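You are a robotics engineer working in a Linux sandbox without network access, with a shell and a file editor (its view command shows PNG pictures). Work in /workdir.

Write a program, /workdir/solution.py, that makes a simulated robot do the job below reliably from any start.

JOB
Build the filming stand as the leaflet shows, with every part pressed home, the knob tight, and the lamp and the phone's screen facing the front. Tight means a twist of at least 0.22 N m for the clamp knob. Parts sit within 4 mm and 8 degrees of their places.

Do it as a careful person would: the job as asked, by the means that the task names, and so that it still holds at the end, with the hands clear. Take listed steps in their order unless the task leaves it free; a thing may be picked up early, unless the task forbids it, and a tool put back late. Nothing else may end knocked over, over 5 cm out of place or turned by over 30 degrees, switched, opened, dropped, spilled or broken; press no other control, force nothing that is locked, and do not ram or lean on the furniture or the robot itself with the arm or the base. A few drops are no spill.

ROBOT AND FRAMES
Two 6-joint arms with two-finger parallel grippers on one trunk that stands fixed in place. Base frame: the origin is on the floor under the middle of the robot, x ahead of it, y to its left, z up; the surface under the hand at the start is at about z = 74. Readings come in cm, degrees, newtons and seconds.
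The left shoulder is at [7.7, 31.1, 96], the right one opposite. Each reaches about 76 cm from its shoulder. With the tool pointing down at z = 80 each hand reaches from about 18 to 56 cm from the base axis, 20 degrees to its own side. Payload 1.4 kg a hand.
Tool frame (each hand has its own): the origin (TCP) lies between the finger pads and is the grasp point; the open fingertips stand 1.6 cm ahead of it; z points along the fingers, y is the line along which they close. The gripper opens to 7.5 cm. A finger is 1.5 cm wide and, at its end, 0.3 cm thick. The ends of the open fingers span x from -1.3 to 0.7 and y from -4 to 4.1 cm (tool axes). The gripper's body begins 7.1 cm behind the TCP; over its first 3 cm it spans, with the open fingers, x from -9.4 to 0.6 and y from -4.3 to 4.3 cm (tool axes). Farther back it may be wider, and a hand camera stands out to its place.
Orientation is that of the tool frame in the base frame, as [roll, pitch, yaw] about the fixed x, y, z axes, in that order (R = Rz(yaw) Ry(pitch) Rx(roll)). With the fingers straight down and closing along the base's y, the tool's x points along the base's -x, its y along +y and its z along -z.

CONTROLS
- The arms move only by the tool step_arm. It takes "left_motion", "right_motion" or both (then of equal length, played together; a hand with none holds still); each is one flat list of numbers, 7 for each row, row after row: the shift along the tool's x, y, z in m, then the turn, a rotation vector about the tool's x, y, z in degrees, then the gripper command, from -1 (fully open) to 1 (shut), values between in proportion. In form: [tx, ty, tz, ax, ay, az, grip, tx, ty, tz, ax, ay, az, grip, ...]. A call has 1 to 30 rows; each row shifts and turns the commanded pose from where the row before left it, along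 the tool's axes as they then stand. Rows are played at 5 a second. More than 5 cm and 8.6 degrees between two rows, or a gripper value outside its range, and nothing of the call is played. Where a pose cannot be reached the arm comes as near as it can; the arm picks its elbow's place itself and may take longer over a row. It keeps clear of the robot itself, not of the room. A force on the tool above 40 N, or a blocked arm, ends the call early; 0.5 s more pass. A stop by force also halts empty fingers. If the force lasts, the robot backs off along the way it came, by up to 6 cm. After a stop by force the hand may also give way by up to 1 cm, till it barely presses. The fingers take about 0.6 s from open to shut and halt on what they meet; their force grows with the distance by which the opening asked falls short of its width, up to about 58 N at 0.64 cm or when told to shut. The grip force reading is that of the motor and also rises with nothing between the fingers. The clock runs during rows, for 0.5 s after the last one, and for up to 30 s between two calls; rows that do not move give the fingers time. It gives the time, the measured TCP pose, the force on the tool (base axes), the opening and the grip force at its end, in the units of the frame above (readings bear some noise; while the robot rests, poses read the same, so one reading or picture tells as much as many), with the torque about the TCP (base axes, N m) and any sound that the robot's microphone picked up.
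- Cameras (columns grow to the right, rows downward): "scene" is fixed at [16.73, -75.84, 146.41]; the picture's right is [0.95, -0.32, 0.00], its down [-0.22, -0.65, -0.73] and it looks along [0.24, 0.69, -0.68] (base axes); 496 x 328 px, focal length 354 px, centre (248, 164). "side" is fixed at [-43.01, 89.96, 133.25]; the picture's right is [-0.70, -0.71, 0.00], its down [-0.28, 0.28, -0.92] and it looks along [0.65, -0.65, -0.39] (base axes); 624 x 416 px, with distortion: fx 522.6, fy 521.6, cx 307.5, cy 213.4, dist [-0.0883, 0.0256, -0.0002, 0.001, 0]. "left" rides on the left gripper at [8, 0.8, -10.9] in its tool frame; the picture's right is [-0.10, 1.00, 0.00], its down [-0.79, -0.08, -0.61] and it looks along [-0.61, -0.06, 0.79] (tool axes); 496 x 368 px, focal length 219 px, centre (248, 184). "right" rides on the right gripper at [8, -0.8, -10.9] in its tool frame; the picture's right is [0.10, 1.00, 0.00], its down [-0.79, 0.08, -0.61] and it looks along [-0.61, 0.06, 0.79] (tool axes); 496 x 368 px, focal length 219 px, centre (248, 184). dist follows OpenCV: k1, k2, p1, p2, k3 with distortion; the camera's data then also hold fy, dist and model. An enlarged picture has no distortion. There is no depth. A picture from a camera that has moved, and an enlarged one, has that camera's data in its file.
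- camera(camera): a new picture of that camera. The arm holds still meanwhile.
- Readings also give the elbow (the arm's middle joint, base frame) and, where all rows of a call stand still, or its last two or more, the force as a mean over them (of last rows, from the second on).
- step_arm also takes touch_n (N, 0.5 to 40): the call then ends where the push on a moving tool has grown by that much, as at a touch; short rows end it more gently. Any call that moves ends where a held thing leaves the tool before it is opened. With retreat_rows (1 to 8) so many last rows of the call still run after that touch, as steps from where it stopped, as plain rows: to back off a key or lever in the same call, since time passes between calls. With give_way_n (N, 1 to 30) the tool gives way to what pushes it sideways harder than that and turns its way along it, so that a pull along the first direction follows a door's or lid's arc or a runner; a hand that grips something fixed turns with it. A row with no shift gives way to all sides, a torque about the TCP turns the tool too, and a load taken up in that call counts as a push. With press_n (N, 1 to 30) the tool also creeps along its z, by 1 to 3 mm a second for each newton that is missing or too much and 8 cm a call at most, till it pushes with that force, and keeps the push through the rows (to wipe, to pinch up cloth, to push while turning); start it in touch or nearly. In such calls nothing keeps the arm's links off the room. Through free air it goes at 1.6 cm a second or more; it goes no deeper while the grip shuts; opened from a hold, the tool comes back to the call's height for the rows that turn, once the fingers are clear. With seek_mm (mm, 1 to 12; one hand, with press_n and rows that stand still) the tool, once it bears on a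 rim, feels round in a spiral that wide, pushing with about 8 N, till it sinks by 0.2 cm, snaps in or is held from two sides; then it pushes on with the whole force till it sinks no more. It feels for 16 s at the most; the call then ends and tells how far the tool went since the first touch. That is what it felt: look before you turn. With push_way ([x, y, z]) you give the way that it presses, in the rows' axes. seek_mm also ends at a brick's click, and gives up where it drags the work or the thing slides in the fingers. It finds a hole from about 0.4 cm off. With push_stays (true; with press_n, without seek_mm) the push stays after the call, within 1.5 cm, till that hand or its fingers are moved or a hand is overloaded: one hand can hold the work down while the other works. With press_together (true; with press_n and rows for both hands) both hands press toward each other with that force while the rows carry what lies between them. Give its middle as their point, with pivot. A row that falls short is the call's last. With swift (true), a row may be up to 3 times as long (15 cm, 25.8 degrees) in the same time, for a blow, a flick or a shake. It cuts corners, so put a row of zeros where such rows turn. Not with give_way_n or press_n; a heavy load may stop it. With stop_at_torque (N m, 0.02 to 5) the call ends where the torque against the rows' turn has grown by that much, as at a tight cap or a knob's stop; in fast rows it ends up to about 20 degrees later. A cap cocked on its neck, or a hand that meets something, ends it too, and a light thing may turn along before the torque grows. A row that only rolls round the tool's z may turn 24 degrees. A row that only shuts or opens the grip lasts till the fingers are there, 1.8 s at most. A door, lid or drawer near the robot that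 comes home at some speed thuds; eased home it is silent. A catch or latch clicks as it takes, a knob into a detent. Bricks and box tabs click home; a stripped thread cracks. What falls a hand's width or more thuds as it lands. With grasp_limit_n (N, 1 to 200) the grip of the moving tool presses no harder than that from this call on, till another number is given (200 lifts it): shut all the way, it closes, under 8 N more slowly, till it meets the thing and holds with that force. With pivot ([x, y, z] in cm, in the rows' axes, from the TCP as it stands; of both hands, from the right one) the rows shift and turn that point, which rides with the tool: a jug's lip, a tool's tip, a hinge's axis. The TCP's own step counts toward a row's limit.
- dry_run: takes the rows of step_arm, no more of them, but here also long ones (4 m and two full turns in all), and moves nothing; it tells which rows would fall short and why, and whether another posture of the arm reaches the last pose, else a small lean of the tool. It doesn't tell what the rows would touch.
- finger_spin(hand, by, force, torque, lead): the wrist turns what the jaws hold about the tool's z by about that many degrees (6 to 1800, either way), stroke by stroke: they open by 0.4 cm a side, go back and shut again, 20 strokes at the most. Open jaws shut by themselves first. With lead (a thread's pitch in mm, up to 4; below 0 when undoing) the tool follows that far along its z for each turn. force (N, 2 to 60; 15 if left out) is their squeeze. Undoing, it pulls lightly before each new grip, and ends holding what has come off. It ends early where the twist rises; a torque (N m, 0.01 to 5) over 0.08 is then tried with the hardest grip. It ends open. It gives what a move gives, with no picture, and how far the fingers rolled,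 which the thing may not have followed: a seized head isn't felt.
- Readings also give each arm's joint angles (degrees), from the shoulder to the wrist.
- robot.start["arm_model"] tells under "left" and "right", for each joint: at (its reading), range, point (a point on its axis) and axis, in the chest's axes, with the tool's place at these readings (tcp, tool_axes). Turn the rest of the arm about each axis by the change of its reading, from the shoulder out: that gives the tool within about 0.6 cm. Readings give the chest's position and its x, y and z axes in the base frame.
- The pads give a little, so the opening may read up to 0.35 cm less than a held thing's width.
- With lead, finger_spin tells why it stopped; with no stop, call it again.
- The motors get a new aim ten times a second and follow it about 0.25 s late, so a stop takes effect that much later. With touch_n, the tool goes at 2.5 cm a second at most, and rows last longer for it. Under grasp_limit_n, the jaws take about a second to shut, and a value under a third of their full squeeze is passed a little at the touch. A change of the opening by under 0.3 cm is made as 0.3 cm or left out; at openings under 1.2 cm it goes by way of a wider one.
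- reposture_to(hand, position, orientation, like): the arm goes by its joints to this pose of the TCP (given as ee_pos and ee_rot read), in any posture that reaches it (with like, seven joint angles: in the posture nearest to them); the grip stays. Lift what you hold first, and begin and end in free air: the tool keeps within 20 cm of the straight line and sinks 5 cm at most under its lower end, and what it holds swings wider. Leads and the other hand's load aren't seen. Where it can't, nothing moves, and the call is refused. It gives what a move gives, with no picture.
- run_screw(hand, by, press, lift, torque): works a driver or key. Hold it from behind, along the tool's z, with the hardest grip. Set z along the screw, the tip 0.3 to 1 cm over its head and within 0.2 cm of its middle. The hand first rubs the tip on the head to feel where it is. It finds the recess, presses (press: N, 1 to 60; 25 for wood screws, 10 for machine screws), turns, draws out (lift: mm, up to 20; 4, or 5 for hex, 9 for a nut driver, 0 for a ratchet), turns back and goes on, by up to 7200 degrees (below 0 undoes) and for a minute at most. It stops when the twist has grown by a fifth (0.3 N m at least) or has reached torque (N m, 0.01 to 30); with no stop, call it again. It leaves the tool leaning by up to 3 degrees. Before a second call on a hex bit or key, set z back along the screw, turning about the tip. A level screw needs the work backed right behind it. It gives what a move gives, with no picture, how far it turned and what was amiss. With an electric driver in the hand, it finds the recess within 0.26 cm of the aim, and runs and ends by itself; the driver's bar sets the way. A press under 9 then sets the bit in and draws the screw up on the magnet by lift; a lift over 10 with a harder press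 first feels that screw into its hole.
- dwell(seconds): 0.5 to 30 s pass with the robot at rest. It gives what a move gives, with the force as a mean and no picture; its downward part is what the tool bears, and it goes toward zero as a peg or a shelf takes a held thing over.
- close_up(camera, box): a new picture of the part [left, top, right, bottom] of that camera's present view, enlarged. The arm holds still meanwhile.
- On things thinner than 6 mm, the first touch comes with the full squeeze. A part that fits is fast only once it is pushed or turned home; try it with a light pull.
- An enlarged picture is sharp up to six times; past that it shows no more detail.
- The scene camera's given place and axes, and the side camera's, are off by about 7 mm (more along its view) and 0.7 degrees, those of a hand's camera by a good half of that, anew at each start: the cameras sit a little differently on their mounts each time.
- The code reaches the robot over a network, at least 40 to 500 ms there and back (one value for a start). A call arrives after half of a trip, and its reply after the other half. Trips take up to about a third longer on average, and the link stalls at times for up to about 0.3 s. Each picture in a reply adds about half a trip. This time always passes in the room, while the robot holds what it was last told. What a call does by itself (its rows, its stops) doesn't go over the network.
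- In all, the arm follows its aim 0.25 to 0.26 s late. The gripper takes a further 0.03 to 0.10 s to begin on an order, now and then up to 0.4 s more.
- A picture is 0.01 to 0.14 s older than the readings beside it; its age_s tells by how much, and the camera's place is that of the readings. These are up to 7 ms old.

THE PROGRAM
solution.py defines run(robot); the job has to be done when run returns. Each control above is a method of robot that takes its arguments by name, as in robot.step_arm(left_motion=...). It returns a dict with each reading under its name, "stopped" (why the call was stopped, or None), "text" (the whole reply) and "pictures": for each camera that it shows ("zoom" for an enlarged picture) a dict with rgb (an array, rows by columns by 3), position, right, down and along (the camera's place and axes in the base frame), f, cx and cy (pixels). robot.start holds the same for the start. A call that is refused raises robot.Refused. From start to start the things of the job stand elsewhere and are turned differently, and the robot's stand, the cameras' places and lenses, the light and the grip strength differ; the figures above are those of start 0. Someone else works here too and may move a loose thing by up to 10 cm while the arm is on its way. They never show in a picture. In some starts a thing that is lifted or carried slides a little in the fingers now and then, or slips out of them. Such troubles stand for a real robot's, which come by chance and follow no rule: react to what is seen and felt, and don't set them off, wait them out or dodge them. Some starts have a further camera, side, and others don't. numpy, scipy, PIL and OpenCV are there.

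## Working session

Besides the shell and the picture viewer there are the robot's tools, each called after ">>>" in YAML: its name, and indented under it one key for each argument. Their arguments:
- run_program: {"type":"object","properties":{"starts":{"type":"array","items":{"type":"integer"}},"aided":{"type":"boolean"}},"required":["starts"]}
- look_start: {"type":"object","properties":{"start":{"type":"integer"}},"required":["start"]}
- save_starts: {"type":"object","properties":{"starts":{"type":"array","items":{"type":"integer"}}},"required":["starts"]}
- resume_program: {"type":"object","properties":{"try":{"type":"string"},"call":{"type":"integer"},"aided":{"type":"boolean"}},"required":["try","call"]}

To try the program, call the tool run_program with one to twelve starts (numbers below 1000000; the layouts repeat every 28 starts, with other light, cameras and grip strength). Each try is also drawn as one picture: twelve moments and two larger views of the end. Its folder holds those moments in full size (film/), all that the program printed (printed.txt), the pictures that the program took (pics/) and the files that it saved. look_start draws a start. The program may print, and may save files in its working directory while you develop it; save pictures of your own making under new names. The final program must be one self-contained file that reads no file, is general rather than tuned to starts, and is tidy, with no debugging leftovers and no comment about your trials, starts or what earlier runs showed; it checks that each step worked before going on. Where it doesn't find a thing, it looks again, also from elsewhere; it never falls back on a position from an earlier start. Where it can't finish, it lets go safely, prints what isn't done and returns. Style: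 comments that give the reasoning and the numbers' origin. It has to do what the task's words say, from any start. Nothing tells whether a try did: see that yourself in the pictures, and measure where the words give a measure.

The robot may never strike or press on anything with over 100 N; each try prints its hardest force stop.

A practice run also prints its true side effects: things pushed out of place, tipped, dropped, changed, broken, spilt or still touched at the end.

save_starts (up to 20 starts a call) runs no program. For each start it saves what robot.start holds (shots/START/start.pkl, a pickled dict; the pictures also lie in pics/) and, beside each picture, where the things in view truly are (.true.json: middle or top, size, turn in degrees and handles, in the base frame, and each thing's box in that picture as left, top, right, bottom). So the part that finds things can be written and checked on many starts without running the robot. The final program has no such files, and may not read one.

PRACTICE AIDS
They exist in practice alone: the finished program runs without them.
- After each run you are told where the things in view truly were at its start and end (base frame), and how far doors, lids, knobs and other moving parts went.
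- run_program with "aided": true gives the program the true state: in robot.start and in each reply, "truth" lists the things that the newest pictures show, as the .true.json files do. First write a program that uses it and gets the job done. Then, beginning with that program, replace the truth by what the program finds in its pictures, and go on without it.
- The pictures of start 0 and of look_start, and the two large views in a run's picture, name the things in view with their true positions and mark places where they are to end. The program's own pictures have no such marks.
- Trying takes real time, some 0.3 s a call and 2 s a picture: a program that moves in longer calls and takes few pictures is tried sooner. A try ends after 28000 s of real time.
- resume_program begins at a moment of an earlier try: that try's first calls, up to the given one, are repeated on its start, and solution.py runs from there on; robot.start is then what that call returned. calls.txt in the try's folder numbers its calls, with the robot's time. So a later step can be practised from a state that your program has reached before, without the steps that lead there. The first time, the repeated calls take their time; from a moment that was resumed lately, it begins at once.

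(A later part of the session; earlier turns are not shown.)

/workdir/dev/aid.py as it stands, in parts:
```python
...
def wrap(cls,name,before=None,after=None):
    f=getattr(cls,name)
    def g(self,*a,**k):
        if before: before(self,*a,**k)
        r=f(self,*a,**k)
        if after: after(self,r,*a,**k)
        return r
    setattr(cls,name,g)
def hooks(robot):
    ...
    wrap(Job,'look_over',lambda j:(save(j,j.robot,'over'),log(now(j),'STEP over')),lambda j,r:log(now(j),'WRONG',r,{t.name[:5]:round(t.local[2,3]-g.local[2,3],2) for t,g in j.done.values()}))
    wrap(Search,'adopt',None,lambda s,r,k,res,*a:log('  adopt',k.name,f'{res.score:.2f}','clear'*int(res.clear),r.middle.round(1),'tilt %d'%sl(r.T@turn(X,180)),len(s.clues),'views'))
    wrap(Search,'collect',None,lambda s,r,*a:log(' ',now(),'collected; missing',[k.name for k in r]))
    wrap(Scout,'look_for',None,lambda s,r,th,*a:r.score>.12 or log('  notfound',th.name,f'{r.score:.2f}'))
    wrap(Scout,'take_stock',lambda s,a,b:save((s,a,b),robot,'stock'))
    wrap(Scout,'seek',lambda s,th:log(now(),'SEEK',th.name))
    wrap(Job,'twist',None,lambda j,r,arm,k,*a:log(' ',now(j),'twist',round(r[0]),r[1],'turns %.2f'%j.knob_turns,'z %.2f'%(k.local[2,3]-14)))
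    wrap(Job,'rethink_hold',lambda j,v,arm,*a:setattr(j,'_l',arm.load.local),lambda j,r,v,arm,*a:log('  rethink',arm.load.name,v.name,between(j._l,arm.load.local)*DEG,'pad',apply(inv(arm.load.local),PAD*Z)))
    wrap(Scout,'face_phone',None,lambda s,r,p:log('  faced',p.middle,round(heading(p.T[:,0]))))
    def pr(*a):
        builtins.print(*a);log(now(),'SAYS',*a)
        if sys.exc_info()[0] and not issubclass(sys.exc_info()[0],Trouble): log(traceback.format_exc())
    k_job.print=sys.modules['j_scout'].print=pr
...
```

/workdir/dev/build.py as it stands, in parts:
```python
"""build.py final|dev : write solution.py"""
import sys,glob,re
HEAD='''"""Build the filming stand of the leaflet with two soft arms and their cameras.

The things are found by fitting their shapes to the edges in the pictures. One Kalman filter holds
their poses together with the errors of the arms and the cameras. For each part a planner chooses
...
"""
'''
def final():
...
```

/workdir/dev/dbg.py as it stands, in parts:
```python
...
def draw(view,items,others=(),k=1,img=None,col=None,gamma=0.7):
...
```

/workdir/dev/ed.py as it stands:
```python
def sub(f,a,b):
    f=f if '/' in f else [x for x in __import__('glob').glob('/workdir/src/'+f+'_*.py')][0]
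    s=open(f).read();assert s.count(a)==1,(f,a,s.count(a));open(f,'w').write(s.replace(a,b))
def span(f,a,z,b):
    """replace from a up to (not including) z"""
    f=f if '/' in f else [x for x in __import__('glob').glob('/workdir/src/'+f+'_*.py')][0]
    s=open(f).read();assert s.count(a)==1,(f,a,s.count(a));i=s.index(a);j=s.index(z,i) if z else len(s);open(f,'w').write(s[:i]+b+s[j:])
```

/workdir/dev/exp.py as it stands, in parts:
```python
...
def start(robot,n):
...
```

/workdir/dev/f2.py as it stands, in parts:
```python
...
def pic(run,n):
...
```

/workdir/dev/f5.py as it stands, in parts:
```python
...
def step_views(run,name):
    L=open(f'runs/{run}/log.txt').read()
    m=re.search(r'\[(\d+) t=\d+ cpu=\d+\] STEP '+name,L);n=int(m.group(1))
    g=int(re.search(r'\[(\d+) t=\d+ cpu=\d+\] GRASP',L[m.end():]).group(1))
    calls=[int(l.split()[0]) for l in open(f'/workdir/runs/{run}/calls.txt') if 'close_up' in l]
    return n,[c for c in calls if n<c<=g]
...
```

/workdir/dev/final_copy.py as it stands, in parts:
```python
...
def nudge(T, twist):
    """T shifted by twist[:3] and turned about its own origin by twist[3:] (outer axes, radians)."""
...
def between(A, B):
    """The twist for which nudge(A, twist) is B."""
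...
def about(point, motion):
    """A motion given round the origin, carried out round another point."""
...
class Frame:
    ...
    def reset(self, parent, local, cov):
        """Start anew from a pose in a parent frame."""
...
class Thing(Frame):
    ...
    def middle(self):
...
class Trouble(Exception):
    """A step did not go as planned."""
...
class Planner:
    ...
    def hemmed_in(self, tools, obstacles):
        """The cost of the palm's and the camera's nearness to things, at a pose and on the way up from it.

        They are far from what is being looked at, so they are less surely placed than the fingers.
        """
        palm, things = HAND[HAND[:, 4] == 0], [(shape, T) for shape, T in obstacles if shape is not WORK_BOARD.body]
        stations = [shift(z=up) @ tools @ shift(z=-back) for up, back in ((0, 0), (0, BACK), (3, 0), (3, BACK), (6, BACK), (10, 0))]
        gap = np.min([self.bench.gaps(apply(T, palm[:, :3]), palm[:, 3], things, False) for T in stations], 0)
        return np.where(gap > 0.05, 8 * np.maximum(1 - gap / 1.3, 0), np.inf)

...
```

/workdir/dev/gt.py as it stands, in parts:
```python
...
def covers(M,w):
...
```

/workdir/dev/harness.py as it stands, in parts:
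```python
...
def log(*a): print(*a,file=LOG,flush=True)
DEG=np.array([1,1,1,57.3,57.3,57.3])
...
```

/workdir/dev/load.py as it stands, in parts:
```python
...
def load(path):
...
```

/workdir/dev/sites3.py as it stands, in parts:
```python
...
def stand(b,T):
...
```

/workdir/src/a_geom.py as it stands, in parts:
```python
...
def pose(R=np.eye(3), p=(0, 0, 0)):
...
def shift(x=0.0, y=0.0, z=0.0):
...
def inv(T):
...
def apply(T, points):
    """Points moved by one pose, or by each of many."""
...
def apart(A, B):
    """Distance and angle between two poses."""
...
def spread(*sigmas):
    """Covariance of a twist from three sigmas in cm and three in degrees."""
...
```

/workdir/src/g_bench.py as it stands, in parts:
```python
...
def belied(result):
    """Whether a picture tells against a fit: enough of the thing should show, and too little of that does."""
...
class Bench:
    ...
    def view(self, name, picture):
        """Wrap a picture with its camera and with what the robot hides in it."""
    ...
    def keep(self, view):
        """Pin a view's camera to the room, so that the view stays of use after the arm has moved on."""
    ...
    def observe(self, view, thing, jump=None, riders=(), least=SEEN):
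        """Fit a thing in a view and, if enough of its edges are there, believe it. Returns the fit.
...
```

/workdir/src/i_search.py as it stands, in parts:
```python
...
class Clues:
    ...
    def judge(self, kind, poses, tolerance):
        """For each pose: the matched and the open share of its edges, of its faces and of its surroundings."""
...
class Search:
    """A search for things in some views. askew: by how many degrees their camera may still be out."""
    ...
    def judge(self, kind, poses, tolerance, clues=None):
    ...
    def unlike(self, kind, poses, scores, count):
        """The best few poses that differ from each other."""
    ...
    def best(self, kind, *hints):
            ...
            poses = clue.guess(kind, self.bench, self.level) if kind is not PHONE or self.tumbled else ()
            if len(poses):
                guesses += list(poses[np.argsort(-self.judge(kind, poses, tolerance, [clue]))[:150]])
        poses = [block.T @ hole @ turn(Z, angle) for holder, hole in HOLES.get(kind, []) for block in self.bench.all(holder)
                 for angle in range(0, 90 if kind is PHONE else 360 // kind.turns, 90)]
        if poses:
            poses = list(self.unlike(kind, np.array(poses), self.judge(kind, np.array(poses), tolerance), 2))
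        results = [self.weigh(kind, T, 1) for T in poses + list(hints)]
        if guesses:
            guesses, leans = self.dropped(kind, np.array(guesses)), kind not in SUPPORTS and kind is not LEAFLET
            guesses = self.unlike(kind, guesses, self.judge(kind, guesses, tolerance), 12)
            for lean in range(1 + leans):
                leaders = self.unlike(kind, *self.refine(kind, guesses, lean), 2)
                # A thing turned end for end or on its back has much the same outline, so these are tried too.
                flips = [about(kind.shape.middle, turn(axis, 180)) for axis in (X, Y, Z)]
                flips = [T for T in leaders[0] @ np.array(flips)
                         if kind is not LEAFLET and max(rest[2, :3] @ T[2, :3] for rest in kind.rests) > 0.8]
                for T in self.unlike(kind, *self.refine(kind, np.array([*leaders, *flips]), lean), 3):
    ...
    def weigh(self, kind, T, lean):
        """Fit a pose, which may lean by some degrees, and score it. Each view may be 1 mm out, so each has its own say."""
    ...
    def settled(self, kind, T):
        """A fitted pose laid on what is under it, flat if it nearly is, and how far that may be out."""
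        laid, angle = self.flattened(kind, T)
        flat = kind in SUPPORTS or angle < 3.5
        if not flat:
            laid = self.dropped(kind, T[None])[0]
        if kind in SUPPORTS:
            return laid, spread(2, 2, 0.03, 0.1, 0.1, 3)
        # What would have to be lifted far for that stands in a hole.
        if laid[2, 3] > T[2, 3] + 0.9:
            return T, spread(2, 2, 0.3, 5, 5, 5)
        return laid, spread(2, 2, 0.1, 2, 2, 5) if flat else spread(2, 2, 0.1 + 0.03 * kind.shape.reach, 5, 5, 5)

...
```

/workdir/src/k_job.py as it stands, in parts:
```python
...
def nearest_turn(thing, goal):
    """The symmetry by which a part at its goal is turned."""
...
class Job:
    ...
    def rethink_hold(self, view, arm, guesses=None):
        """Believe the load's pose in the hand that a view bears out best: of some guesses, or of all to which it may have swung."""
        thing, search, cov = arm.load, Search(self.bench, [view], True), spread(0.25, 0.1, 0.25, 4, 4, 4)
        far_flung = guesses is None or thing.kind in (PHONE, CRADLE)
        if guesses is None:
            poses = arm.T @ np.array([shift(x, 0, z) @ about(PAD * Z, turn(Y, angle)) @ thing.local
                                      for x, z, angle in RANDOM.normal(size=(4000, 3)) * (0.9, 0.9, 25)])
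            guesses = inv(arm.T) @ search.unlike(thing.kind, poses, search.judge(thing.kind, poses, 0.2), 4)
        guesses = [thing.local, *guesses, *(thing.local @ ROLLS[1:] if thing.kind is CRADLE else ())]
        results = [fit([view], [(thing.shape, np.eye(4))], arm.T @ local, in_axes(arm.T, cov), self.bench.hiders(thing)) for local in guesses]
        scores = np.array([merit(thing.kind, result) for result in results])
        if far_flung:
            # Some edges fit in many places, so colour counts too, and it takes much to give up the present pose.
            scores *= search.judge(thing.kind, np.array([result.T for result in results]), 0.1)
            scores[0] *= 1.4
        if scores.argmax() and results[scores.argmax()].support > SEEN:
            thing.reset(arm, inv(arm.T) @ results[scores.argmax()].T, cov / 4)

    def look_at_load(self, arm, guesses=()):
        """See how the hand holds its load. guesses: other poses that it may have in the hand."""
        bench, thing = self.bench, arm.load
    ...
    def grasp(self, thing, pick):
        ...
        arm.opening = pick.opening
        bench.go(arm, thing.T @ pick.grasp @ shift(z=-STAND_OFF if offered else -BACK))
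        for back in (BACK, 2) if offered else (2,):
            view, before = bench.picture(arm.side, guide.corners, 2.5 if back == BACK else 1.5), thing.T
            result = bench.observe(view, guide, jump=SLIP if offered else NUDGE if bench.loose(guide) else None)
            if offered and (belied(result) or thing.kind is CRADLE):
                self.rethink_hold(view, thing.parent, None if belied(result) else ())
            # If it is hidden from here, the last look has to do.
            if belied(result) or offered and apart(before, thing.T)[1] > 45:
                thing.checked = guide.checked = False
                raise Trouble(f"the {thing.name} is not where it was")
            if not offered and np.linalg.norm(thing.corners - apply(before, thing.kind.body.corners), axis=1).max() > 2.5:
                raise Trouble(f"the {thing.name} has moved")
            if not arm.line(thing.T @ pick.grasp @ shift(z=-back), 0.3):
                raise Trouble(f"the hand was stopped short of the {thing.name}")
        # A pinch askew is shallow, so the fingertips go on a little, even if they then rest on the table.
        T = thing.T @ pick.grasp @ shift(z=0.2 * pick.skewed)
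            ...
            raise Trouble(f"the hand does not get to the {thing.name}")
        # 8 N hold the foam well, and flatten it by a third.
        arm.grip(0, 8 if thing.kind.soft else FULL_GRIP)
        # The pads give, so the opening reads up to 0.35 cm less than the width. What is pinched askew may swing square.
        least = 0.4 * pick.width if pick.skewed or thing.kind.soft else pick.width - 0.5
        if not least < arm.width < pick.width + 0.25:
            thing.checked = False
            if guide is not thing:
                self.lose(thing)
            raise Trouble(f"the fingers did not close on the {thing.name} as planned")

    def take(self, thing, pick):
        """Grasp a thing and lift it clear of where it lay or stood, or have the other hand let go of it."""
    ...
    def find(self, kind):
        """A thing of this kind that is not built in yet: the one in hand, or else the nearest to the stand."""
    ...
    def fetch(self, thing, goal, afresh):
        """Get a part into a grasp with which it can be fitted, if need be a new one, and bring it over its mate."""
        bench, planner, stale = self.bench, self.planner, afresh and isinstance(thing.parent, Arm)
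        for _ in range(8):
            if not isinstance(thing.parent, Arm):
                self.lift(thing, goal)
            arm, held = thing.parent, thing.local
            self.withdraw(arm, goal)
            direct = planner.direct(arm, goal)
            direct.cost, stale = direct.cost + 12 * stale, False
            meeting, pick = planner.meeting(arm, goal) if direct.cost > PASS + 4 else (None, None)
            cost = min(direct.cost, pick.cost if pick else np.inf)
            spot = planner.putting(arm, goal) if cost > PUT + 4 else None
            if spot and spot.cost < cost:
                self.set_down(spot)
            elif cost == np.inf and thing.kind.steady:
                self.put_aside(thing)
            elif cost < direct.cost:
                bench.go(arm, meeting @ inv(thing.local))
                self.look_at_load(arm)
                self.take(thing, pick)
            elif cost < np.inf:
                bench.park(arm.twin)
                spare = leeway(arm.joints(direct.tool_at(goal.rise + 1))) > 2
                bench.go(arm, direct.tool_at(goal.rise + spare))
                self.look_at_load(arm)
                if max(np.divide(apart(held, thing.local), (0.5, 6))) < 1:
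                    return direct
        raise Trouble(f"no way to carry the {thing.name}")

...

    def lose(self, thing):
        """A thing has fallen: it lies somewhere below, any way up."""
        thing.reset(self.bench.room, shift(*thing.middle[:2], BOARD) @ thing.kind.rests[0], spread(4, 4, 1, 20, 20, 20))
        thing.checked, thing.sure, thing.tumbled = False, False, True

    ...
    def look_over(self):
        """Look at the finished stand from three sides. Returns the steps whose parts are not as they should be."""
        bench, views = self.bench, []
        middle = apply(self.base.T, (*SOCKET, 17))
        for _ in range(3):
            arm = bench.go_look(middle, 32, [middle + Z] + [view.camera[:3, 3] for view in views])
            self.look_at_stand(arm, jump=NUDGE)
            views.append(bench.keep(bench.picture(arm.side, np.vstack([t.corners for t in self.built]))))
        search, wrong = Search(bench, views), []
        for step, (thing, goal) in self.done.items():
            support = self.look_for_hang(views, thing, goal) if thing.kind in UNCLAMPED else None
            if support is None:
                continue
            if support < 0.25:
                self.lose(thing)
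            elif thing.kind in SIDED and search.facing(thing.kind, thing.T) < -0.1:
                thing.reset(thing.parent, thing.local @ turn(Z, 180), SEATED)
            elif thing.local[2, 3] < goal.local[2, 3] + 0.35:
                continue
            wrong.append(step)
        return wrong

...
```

View /workdir/v/a.png

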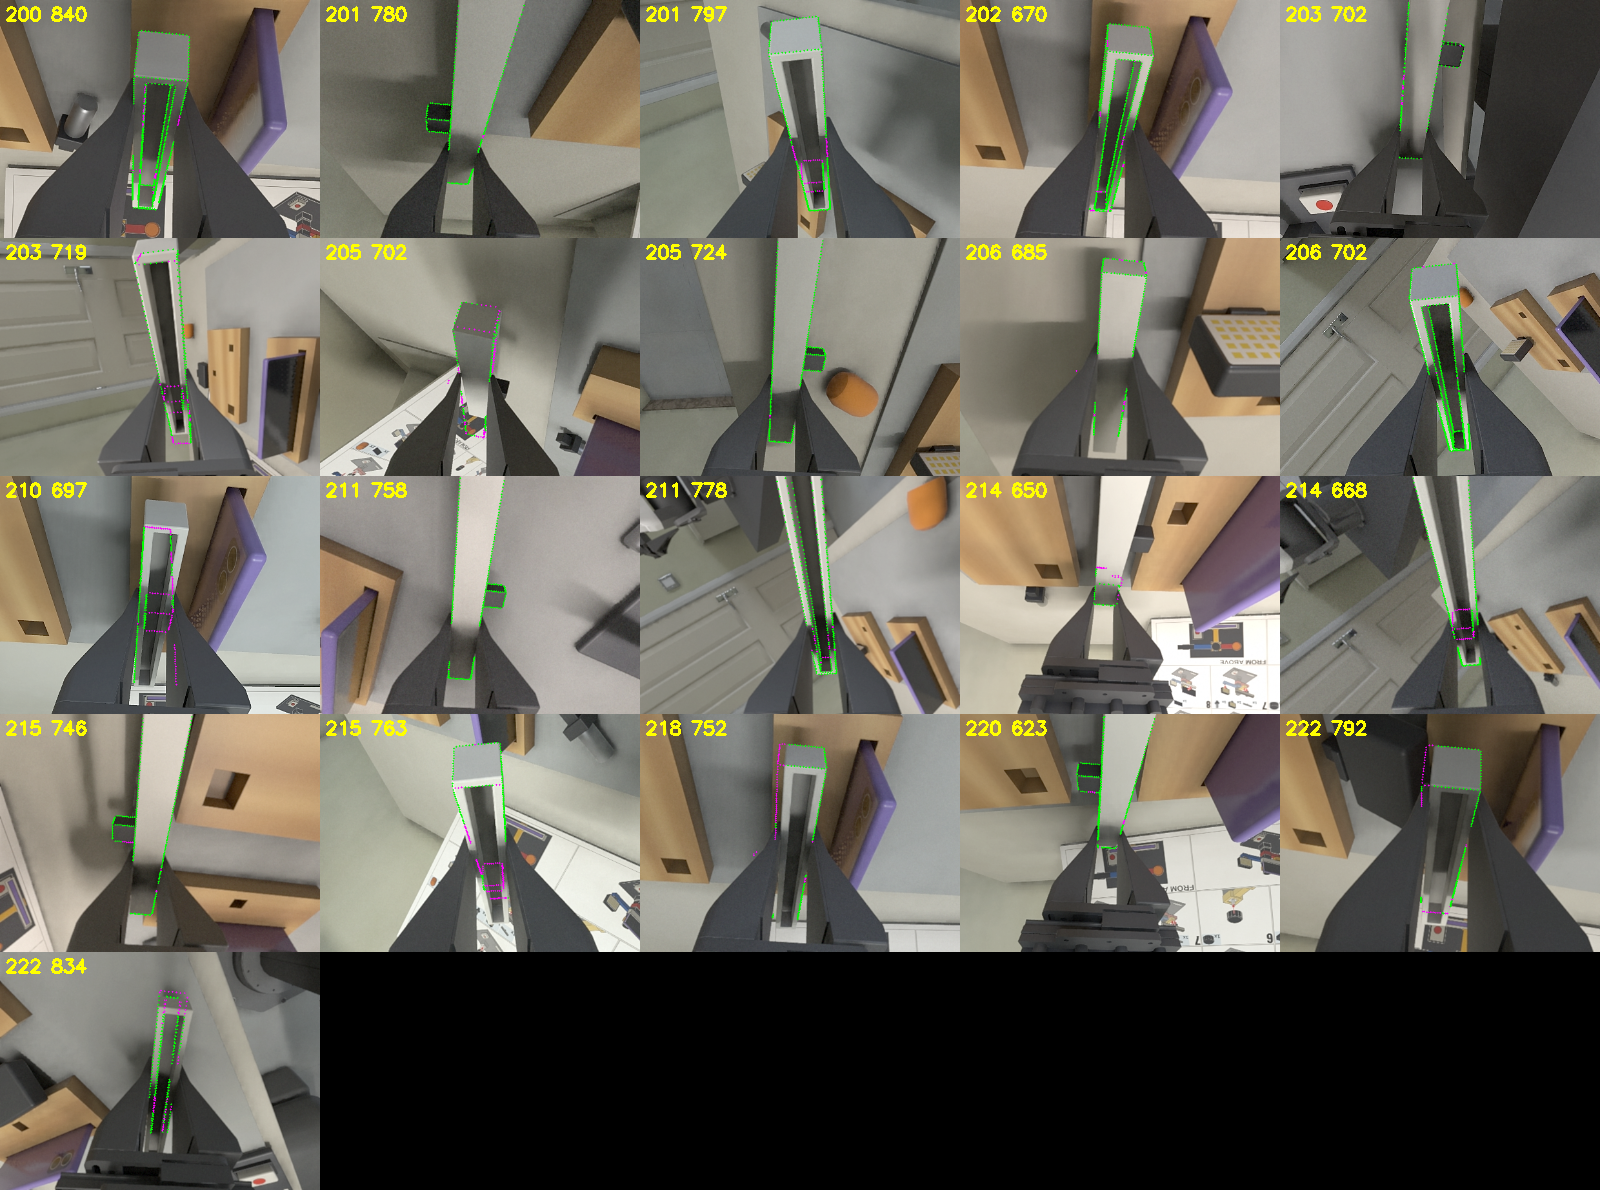

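```bash
cd /workdir; cat > /tmp/e3.py <<'EOF'
from ed import *
sub('k','''            scores *= search.judge(thing.kind, np.array([result.T for result in results]), 0.1)
            scores[0] *= 1.4
        if scores.argmax() and results[scores.argmax()].support > SEEN:
            thing.reset(arm, inv(arm.T) @ results[scores.argmax()].T, cov / 4)
''','''            scores *= search.judge(thing.kind, np.array([result.T for result in results]), 0.1)
            scores *= [result.count ** 0.25 * (1.4 if result is results[0] else 1) for result in results]
        if scores.argmax() and results[scores.argmax()].support > SEEN:
            thing.reset(arm, inv(arm.T) @ results[scores.argmax()].T, cov / 4)
            if far_flung and apart(guesses[0], thing.local)[1] > 25:
                raise Trouble(f"the {thing.name} is held otherwise than was planned for")
''')
sub('k','''            # Some edges fit in many places, so colour counts too, and it takes much to give up the present pose.''',
'''            # A few edges fit in many places, so their number and the colours count too, and the present pose has a head start.''')
sub('k','''            if belied(result) or offered and apart(before, thing.T)[1] > 45:''','''            if belied(result):''')
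sub('k','''                self.look_at_load(arm)
                self.take(thing, pick)
''','''                self.look_at_load(arm)
                if max(np.divide(apart(held, thing.local), (1.5, 15))) < 1:
                    self.take(thing, pick)
''')
EOF
./py /tmp/e3.py; grep -n "def apart" -A5 src/a_geom.py; grep -n "STEP sleeve" runs/061_start221/log.txt | head; sed -n '/^\[429 .*STEP sleeve/,/^\[500/p' runs/061_start221/log.txt | grep -v "settle\| base \| shutter\| column\| arm sup" | cut -c1-150 | head -70
```

```text
79:def apart(A, B):
80-    """Distance and angle between two poses."""
81-    twist = between(A, B)
82-    return norm(twist[:3]), math.degrees(norm(twist[3:]))
83-
84-
173:[256 t=539 cpu=75] STEP sleeve 
281:[341 t=660 cpu=81] STEP sleeve 
417:[429 t=782 cpu=91] STEP sleeve 
429:[449 t=818 cpu=93] STEP sleeve 
508:[500 t=891 cpu=96] STEP sleeve afresh
526:[569 t=1059 cpu=108] STEP sleeve 
540:[632 t=1196 cpu=119] STEP sleeve afresh
562:[707 t=1374 cpu=132] STEP sleeve 
576:[771 t=1513 cpu=143] STEP sleeve afresh
602:[858 t=1719 cpu=159] STEP sleeve 
[429 t=782 cpu=91] STEP sleeve 
  o122 [431] sleeve sup 0.81 n 180 d [ 0.08  0.04 -0.14  0.18  0.25  0.02] 
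  adopt sleeve 0.44 clear [59.8 -4.4 75.5] tilt 0 1 views
  o123 [432] phone block sup 0.00 n 0 d [0. 0. 0. 0. 0. 0.] 
[432 t=789 cpu=92] GRASP sleeve left cost 9.1 slant 35  at [59.8 -4.4 75.5] grip [-0.    0.4   1.77]
  o124 [435] sleeve sup 0.77 n 270 d [ 0.02  0.02 -0.    0.36  1.16  0.36] 
  width 3.12 want 3.2 off [ 0.6  -0.43  1.07 -0.37 -0.74  0.32]
  [448 t=817.0] step_arm {} stopped: None {'left hand out of reach, approached as far as the arm can': 'row 5 (row 5: the arm is stretched; short by 0
[448 t=817 cpu=93] SAYS Trying again: the sleeve did not come up freely.
CHECKPOINT 449 sleeve
[449 t=818 cpu=93] STEP sleeve 
  direct 2.1
  o125 [452] sleeve sup 0.48 n 108 d [ 0.01 -0.09  0.79 -0.31 11.24 -3.59] 
  direct 3.4
  o126 [454] sleeve sup 0.78 n 164 d [ 0.12 -0.92 -0.4   9.83  2.07 -0.38] 
  direct 4.6
  o127 [456] sleeve sup 0.72 n 102 d [ 0.07 -0.05  0.39 -6.66 -0.22  1.93] 
  direct 3.7
  o128 [458] sleeve sup 0.72 n 160 d [ 0.01  0.07 -0.15  5.77  0.29  0.44] 
[458 t=836 cpu=94] FIT left cost 3.7 slant 56 short 0.0
  o129 [459] sleeve sup 0.00 n 0 d [0. 0. 0. 0. 0. 0.] 
  o129 [459] sleeve sup 0.00 n 0 d [0. 0. 0. 0. 0. 0.] 
  o129 [459] sleeve sup 0.70 n 83 d [ 0.05  0.28 -0.25  0.48 -0.25  2.85] 
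  o130 [463] sleeve sup 0.00 n 0 d [0. 0. 0. 0. 0. 0.] 
  o130 [463] sleeve sup 0.79 n 50 d [ 0.06  0.32  0.18 -0.22  0.04 -0.17] 
  o130 [463] sleeve sup 0.68 n 81 d [ 0.03 -0.28  0.28 -0.52  0.42  0.62] 
  o131 [466] sleeve sup 0.00 n 0 d [0. 0. 0. 0. 0. 0.] 
  o131 [466] sleeve sup 0.90 n 41 d [ 0.24 -0.6  -0.17 -0.   -0.12 -0.16] 
  o131 [466] sleeve sup 0.41 n 109 d [-0.04 -0.04 -0.03 -0.33  0.09 -0.58] 
  o132 [467] sleeve sup 0.83 n 14 d [ 0.03 -0.05  0.08  0.02 -0.01 -0.01] 
  o132 [467] sleeve sup 0.61 n 72 d [ 0.25 -0.52  0.51  0.24  0.05 -0.09] 
  o132 [467] sleeve sup 0.19 n 142 d [ 0.02 -0.13  0.05 -0.03  0.14 -0.29] 
  o133 [468] sleeve sup 0.00 n 0 d [0. 0. 0. 0. 0. 0.] 
  o133 [468] sleeve sup 0.00 n 0 d [0. 0. 0. 0. 0. 0.] 
  o133 [468] sleeve sup 0.78 n 164 d [ 0.07  0.33 -0.24  1.01  0.36  2.7 ] 
  tap[472] aim [-0.  0.] hover [-0.02 -0.04] land [-0.27  0.03] h -0.30 rot [-0.7  0.9  0.3]
  tap[476] aim [ 0.11 -0.01] hover [0.1  0.03] land [0.07 0.07] h -0.39 rot [-0.4  0.6  0. ]
  tap[482] aim [ 0.04 -0.08] hover [0.17 0.15] land [-0.05  0.2 ] h -0.47 rot [0.  0.6 0.4]
  [491 t=876 cpu=96] sink off [ 0.05  0.15  2.6  -1.91  0.46  1.44] h 2.60
  o134 [494] sleeve sup 0.00 n 0 d [0. 0. 0. 0. 0. 0.] 
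  o134 [494] sleeve sup 0.92 n 58 d [-0.01 -0.05  0.08 -0.02 -0.03 -0.05] 
  o135 [495] sleeve sup 0.90 n 70 d [-0.03  0.21  0.19 -0.64 -0.5   0.42] 
  [495 t=880 cpu=96] left high 2.57 
[495 t=880 cpu=96] GRASP sleeve left cost 0.9 slant 15  at [38.6 11.  89.5] grip [-0.18  0.    1.88]
  o136 [497] sleeve sup 0.27 n 257 d [ 0.01  0.09 -0.25 -0.31  0.29  0.31] 
[497 t=887 cpu=96] SAYS Trying again: the sleeve is not where it was.
CHECKPOINT 500 sleeve
[500 t=891 cpu=96] STEP sleeve afresh
```

```bash
cd /workdir; sed -n 508,526p runs/061_start221/log.txt | cut -c1-150; cat > dev/f7.py <<'EOF'
from f5 import *
run='061_start221';j=cp(run,500);b=j.bench;th=j.find(SLEEVE);print(th.parent.name if hasattr(th.parent,'name') else th.parent,th.middle)
calls=[int(l.split()[0]) for l in open(f'/workdir/runs/{run}/calls.txt') if 'close_up' in l]
views=[];out=[]
for c in [c for c in calls if 500<c<515][:2]:
    p,_=pic(run,c)
    best=None
    for side in SIDES:
        j2=cp(run,500);v=j2.bench.view(side,p);v.balls=[];v.covers=v.covers[list(b.arms).index(side):][:1]
        f=j2.bench.observe(v,j2.base,None,j2.built[1:]);best=max(best or (0,''),(f.support,side))
    side=best[1];v=b.view(side,p);v.balls=[];v.covers=v.covers[list(b.arms).index(side):][:1];b.keep(v);views.append(v);print(c,best)
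    b.observe(v,j.base,None,j.built[1:])
    known=b.things;b.things=[t for t in known if t is not th];s=Search(b,views,True)
    t0=time.time();N=4000;tw=RANDOM.normal(size=(N,6))*(.6,.6,.7,.25,.25,.25)
    P=np.array([about(th.middle,nudge(np.eye(4),t))@th.T for t in tw])
    R=[s.weigh(SLEEVE,T,5) for T in s.unlike(SLEEVE,P,s.judge(SLEEVE,P,.2),6)]
    b.things=known
    for r in R: print('  %.2f sup %.2f n %d'%(r.score,r.support,r.count),between(th.T,r.T)*DEG)
    r=max(R,key=lambda r:r.score);print(time.time()-t0)
    for v in views:
        v.camera=v.eye.T;out.append(cv2.resize(draw(v,[(SLEEVE.shape,r.T)],[(t.shape,t.T) for t in j.built]),(496,368)))
cv2.imwrite('v/a.png',np.hstack(out)[...,::-1])
EOF
./py dev/f7.py
```

```text
[500 t=891 cpu=96] STEP sleeve afresh
  o137 [502] sleeve sup 0.57 n 112 d [ 0.04  0.34  0.12 -2.24  0.32  0.26] 
  notfound sleeve 0.06
  o138 [506] sleeve sup 0.57 n 169 d [-0.07 -0.19  0.3  -0.26 -0.27 -0.28] 
  adopt sleeve 0.17 clear [38.  11.3 86.3] tilt 6 2 views
  o139 [508] sleeve sup 0.22 n 106 d [-0.23  0.11 -0.25  1.11  0.52 -0.07] 
  notfound sleeve 0.05
[508 t=916 cpu=98] SEEK sleeve
  notfound sleeve 0.06
  notfound sleeve 0.08
  notfound sleeve 0.06
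  notfound sleeve 0.10
  notfound sleeve 0.11
  adopt sleeve 0.12 clear [ 37.3 -63.   75.9] tilt 54 14 views
  notfound sleeve 0.06
  notfound sleeve 0.05
[568 t=1057 cpu=108] SAYS Trying again: the sleeve is nowhere to be seen.
CHECKPOINT 569 sleeve
[569 t=1059 cpu=108] STEP sleeve 
column [38.55 10.99 89.51]
502 (0.6426479553564365, 'left')
  0.08 sup 0.59 n 106 [ 0.21  0.82  0.69 34.53 -7.81  7.9 ]
  0.14 sup 0.64 n 137 [  0.26   0.69   0.62  19.72 -10.38   6.17]
  0.06 sup 0.34 n 157 [ 0.23 -0.7   1.2  27.34 -7.83  3.82]
  0.01 sup 0.28 n 128 [  0.98  -0.16  -0.72  14.16 -19.22   5.97]
  0.03 sup 0.30 n 160 [ 0.06 -0.56  0.95 22.25 -5.84 -3.86]
  0.02 sup 0.47 n 94 [  0.51  -0.4    0.2  -10.55 -13.63   2.08]
0.6170229911804199
506 (0.682097100287377, 'right')
  0.03 sup 0.32 n 206 [  0.53  -0.24   0.02  -4.68 -13.71   3.  ]
  0.24 sup 0.75 n 244 [ -0.01  -0.08   0.56 -19.4   -1.    -0.23]
  0.13 sup 0.51 n 231 [-0.02  0.41  0.39 13.12  0.29  0.19]
  0.09 sup 0.41 n 226 [-0.19  0.38 -0.22 13.9   3.74  0.04]
  0.07 sup 0.39 n 232 [ 0.08 -0.78  0.77 -6.27 -3.72 -3.35]
  0.30 sup 0.71 n 243 [  0.05  -0.09   0.59 -20.43  -2.92  -0.71]
0.6670050621032715
```

View /workdir/v/a.png

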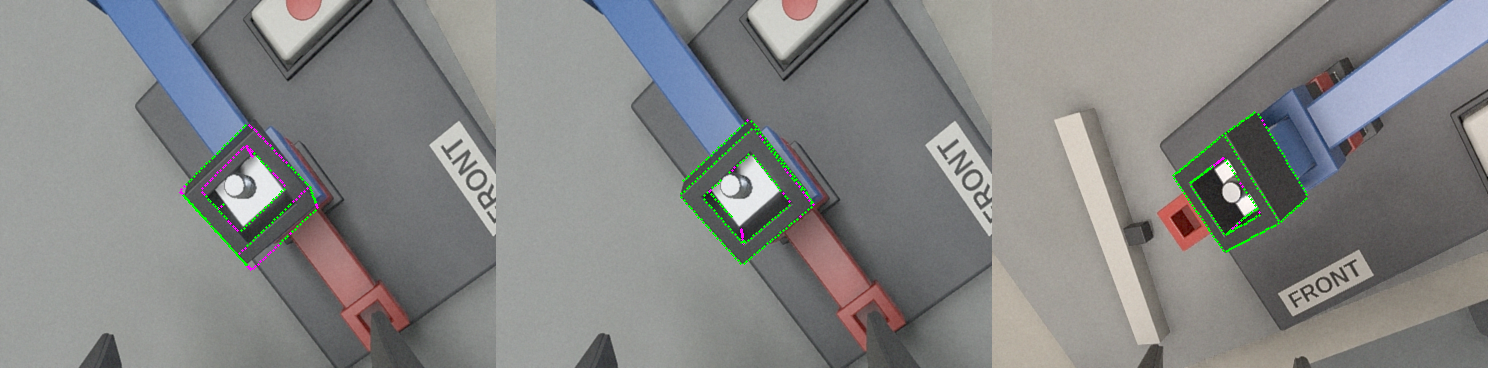

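```bash
cd /workdir; grep -n "def nudge" -A5 src/a_geom.py; cat > /tmp/e4.py <<'EOF'
from ed import *
sub('i','''        if guesses:
            guesses, leans''','''        for hint in hints:
            if apply(hint, kind.body.corners)[:, 2].min() > BOARD + 3:
                # What was last on the stand may be perched there, any way askew.
                poses = np.array([nudge(hint, twist) for twist in RANDOM.normal(size=(4000, 6)) * (0.6, 0.6, 0.7, 0.25, 0.25, 0.25)])
                results += [self.weigh(kind, T, 5) for T in self.unlike(kind, poses, self.judge(kind, poses, 0.2), 6)]
        if guesses:
            guesses, leans''')
sub('i','''        # What would have to be lifted far for that stands in a hole.
        if laid[2, 3] > T[2, 3] + 0.9:
''','''        # What would have to be lifted far for that stands in a hole, and what would have to sink far is on the stand.
        if not -3 < laid[2, 3] - T[2, 3] < 0.9:
''')
span('k','    def lose(','        thing.checked, thing.sure','''    def lose(self, thing, perch=None):
        """A thing has fallen: it lies somewhere below, any way up, unless it has caught on a perch."""
        below = shift(*thing.middle[:2], BOARD) @ thing.kind.rests[0]
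        thing.reset(self.bench.room, below if perch is None else perch, spread(4, 4, 1, 20, 20, 20))
''')
sub('k','''        self.lose(thing)
        raise Trouble(f"the {thing.name} is not in its seat")''','''        self.lose(thing, shift(z=goal.depth) @ goal.T @ nearest_turn(thing, goal))
        raise Trouble(f"the {thing.name} is not in its seat")''')
sub('k','''            if support < 0.25:
                self.lose(thing)''','''            if support < 0.25:
                self.lose(thing, thing.T)''')
EOF
./py /tmp/e4.py; sed -n 14,18p dev/aid.py | cut -c1-100; cat dev/kin.py | head -30 | cut -c1-200
```

```text
69:def nudge(T, twist):
70-    """T shifted by twist[:3] and turned about its own origin by twist[3:] (outer axes, radians)."""
71-    return pose(rot(twist[3:]) @ T[:3, :3], T[:3, 3] + twist[:3])
72-
73-
74-def between(A, B):
def hooks(robot):
    now=lambda j=0:f"[{robot.n} t={robot.last['t']:.0f} cpu={time.process_time():.0f}]"
    wrap(Job,'grasp',lambda j,th,p:log(now(j),'GRASP',th.name,p.arm.side,f'cost {p.cost:.1f} slant {
         lambda j,r,th,p:log('  width',p.arm.width,'want',p.width,'off',between(th.T@p.grasp,p.arm.T
    wrap(Job,'take',None,lambda j,r,th,p:log('  in hand',between(inv(p.grasp),th.local)*DEG))
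# the real Job logic with a perfect, blind robot: finds planner dead ends
from offline import *
import k_job,traceback
from k_job import *
Bench.add=lambda b,k,T,cov:(b.things.append(Thing(k,b.room,T,cov)),b.things[-1])[1]
OUT=[];I=np.eye(6)*1e-4
class R: support=1;count=100;score=.5;clear=True
class V:
    def __init__(s,b,n): s.camera=b.eyes[n].T;s.name=n;s.eye=b.eyes[n]
def play(a,aims,**k): return True
def follow(a,way,speed=1,force=0,**k):
    way=np.array(way)
    if leeway(way).min()<-1.5: OUT.append(f'!reach{leeway(way).min():.0f}:{traceback.extract_stack()[-3].name}')
    a.q=way[-1];return True
def settle(a,T,*x,**k): a.q=a.joints(T);return 0
def grip(a,o,limit=0):
    a.opening=float(np.clip(o,0,WIDEST))
    if o>0: a.width=a.opening
    elif not a.load: a.width=a.want
Arm.play,Arm.follow,Arm.settle,Arm.grip=play,follow,settle,grip
Bench.picture=lambda b,n,*a,**k:V(b,n);Bench.observe=lambda *a,**k:R;Bench.keep=lambda b,v:v
Scout.look_for=lambda *a:R
Scout.survey=lambda s:None
def grasp(j,t,p,f=Job.grasp):
    p.arm.want=p.width-.2;OUT.append(p.arm.side[0].upper()+'*'*p.skewed+(f'{p.ease:.0f}' if p.ease>7 else ''));f(j,t,p)
Job.grasp=grasp
def look(j,arm,guesses=()):
    t=arm.load
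    if len(guesses) or not getattr(t,'slipped',None) is arm:
        t.slipped=arm;t.reset(arm,shift(*RANDOM.normal(size=3)*(.1,0,.1))@about(PAD*Z,turn(Y,RANDOM.normal()*2))@t.local,I)
```

```bash
cd /workdir; sed -i 's/^class R: support=1;count=100;score=.5;clear=True/class R: support=1;count=100;score=.5;clear=True;crosswise=1/' dev/kin.py; (timeout 200 ./py dev/kin.py 0 1 2>&1 | tail -5 | cut -c1-300) & for r in 061_start220 061_start223; do grep -n "stopped: [^N]" runs/$r/log.txt | grep -v torque | cut -c1-260 | head -4; n=$(grep -n "stopped: [^N]" runs/$r/log.txt | grep -v torque | head -1 | cut -d: -f1); sed -n "$((n-8)),$((n+8))p" runs/$r/log.txt | cut -c1-170; done; wait
```

```text
344:  [322 t=675.6] step_arm {} stopped: stopped in row 13 (left hand): the force on the tool passed its limit at 40 N (the readings are from after the stop); the commanded pose is now the measured one {'stopped in row 13 (left hand)': 'the force on the tool p
346:  [326 t=682.0] step_arm {} stopped: stopped in row 7 (left hand): the force on the tool passed its limit at 40 N (the readings are from after the stop); the commanded pose is now the measured one {'stopped in row 7 (left hand)': 'the force on the tool pas
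  o104 [317] sleeve sup 0.77 n 193 d [-0.05 -0.03  0.01 -1.7  -0.53  0.31] 
  [317 t=659 cpu=84] left high 0.01 
CHECKPOINT 317 long arm
[317 t=659 cpu=84] STEP long arm 
  o105 [319] long arm sup 0.54 n 256 d [ 0.05  0.03 -0.12 -0.08  0.06 -0.  ] 
  adopt long arm 0.27 clear [52.1 15.6 75.6] tilt 5 1 views
[319 t=666 cpu=85] GRASP long arm left cost 8.8 slant 7  at [52.1 15.6 75.6] grip [0.06 0.   1.95]
  o106 [321] long arm sup 0.73 n 241 d [ 0.28 -0.26 -0.19 -2.21  2.45 -0.02] 
  [322 t=675.6] step_arm {} stopped: stopped in row 13 (left hand): the force on the tool passed its limit at 40 N (the readings are from after the stop); the commanded p
[322 t=676 cpu=85] SAYS Trying again: the hand was stopped short of the long arm.
  [326 t=682.0] step_arm {} stopped: stopped in row 7 (left hand): the force on the tool passed its limit at 40 N (the readings are from after the stop); the commanded po
CHECKPOINT 326 long arm
[326 t=682 cpu=85] STEP long arm 
[326 t=682 cpu=85] GRASP long arm left cost 18.9 slant 2  at [52.5 15.3 75.5] grip [11.5   0.    1.95]
  o107 [329] long arm sup 0.75 n 335 d [-1.47 -0.32  0.03 -0.23  0.92 -2.92] 
  settle 2 calls: [ 0.21 -0.25  0.21 -0.13 -0.29 -0.42] -> [ 0.11 -0.02  0.06  0.61 -0.12  0.13]
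  settle 2 calls: [ 0.43 -0.28  0.22 -0.18 -1.01 -0.04] -> [ 0.11 -0.05  0.01  0.4  -0.53 -0.1 ]
134:  [272 t=600.7] step_arm {} stopped: stopped in row 2 (right hand): the force on the tool passed its limit at 40 N (the readings are from after the stop); the commanded pose is now the measured one {'stopped in row 2 (right hand)': 'the force on the tool p
[260 t=581 cpu=102] STEP column 
  o83 [262] column sup 0.48 n 221 d [ 0.3  -0.27  0.41 -0.02 -0.88 -0.5 ] 
  adopt column 0.25 clear [ 62.1 -18.3  76.3] tilt 91 1 views
  o84 [264] column sup 0.61 n 180 d [-0.    0.05  0.3  -0.12  0.39  0.23] 
  adopt column 0.34 clear [ 62.1 -18.2  76.3] tilt 91 2 views
  o85 [265] phone block sup 0.84 n 100 d [ 0.15 -0.03  0.13  0.04 -0.2   0.06] 
[265 t=590 cpu=104] GRASP column right cost 11.6 slant 37  at [ 62.  -18.2  76.3] grip [-0.57 -0.   10.4 ]
  o86 [267] column sup 0.48 n 165 d [ 0.63  0.48  0.01  0.33  0.04 -0.08] 
  [272 t=600.7] step_arm {} stopped: stopped in row 2 (right hand): the force on the tool passed its limit at 40 N (the readings are from after the stop); the commanded p
  settle 7 calls: [-1.09  0.2  -0.68  0.39  2.05  0.08] -> [-0.63  0.01 -1.02 -0.23  1.26 -0.32]
  settle 5 calls: [-0.2   0.58  0.14 -0.24  0.04  0.55] -> [ 0.01  0.06  0.03  0.4   0.13 -0.12]
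  width 1.96 want 2.0 off [ 0.71 -0.19 -0.02 -0.32 -2.16  0.12]
  o87 [285] column sup 0.55 n 126 d [ 0.07  0.08  0.13 -1.12  0.35  0.45] 
  in hand [ 0.06 -0.01  0.03 -0.06  1.78 -0.31]
  direct 7.0
  o88 [288] column sup 0.64 n 128 d [-0.03 -0.04 -0.36 -0.08  0.68 -0.51] 
[288 t=623 cpu=106] FIT right cost 7.0 slant 54 short 0.0
0 L put L put L |shut L |colu R* L L |slee L |shor L |slee L |long L |slee L |medi L |clam L stroke41 |crad R |lamp R L |micr L put R L |phon R |wind R L 32s
1 R put L put L L |shut L |colu R L |slee L |shor L |slee L |long L put L |slee L |medi L R |clam L stroke38 |crad R L |lamp R L |micr R put R L |phon R |wind R L 26s
```

```bash
cd /workdir; cat > /tmp/e5.py <<'EOF'
from ed import *
sub('h','''8 * np.maximum(1 - gap / 1.3, 0), np.inf)''','''np.interp(gap, (0, 0.4, 1.3), (16, 5.5, 0)), np.inf)''')
sub('/workdir/dev/aid.py',"""    wrap(Scout,'face_phone',""","""    wrap(Job,'look_across',lambda j,p:log('  across>'),lambda j,r,p:log('  <across off',between(p.T,p.arm.load.T)*DEG))
    wrap(Scout,'face_phone',""")
EOF
./py /tmp/e5.py; rm -rf /tmp/src_bak7; cp -r src /tmp/src_bak7; ./py dev/build.py dev; ./py -c "
import sys;sys.path[:0]=['dev','src']
import aid"
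```

```text
(no output)
```

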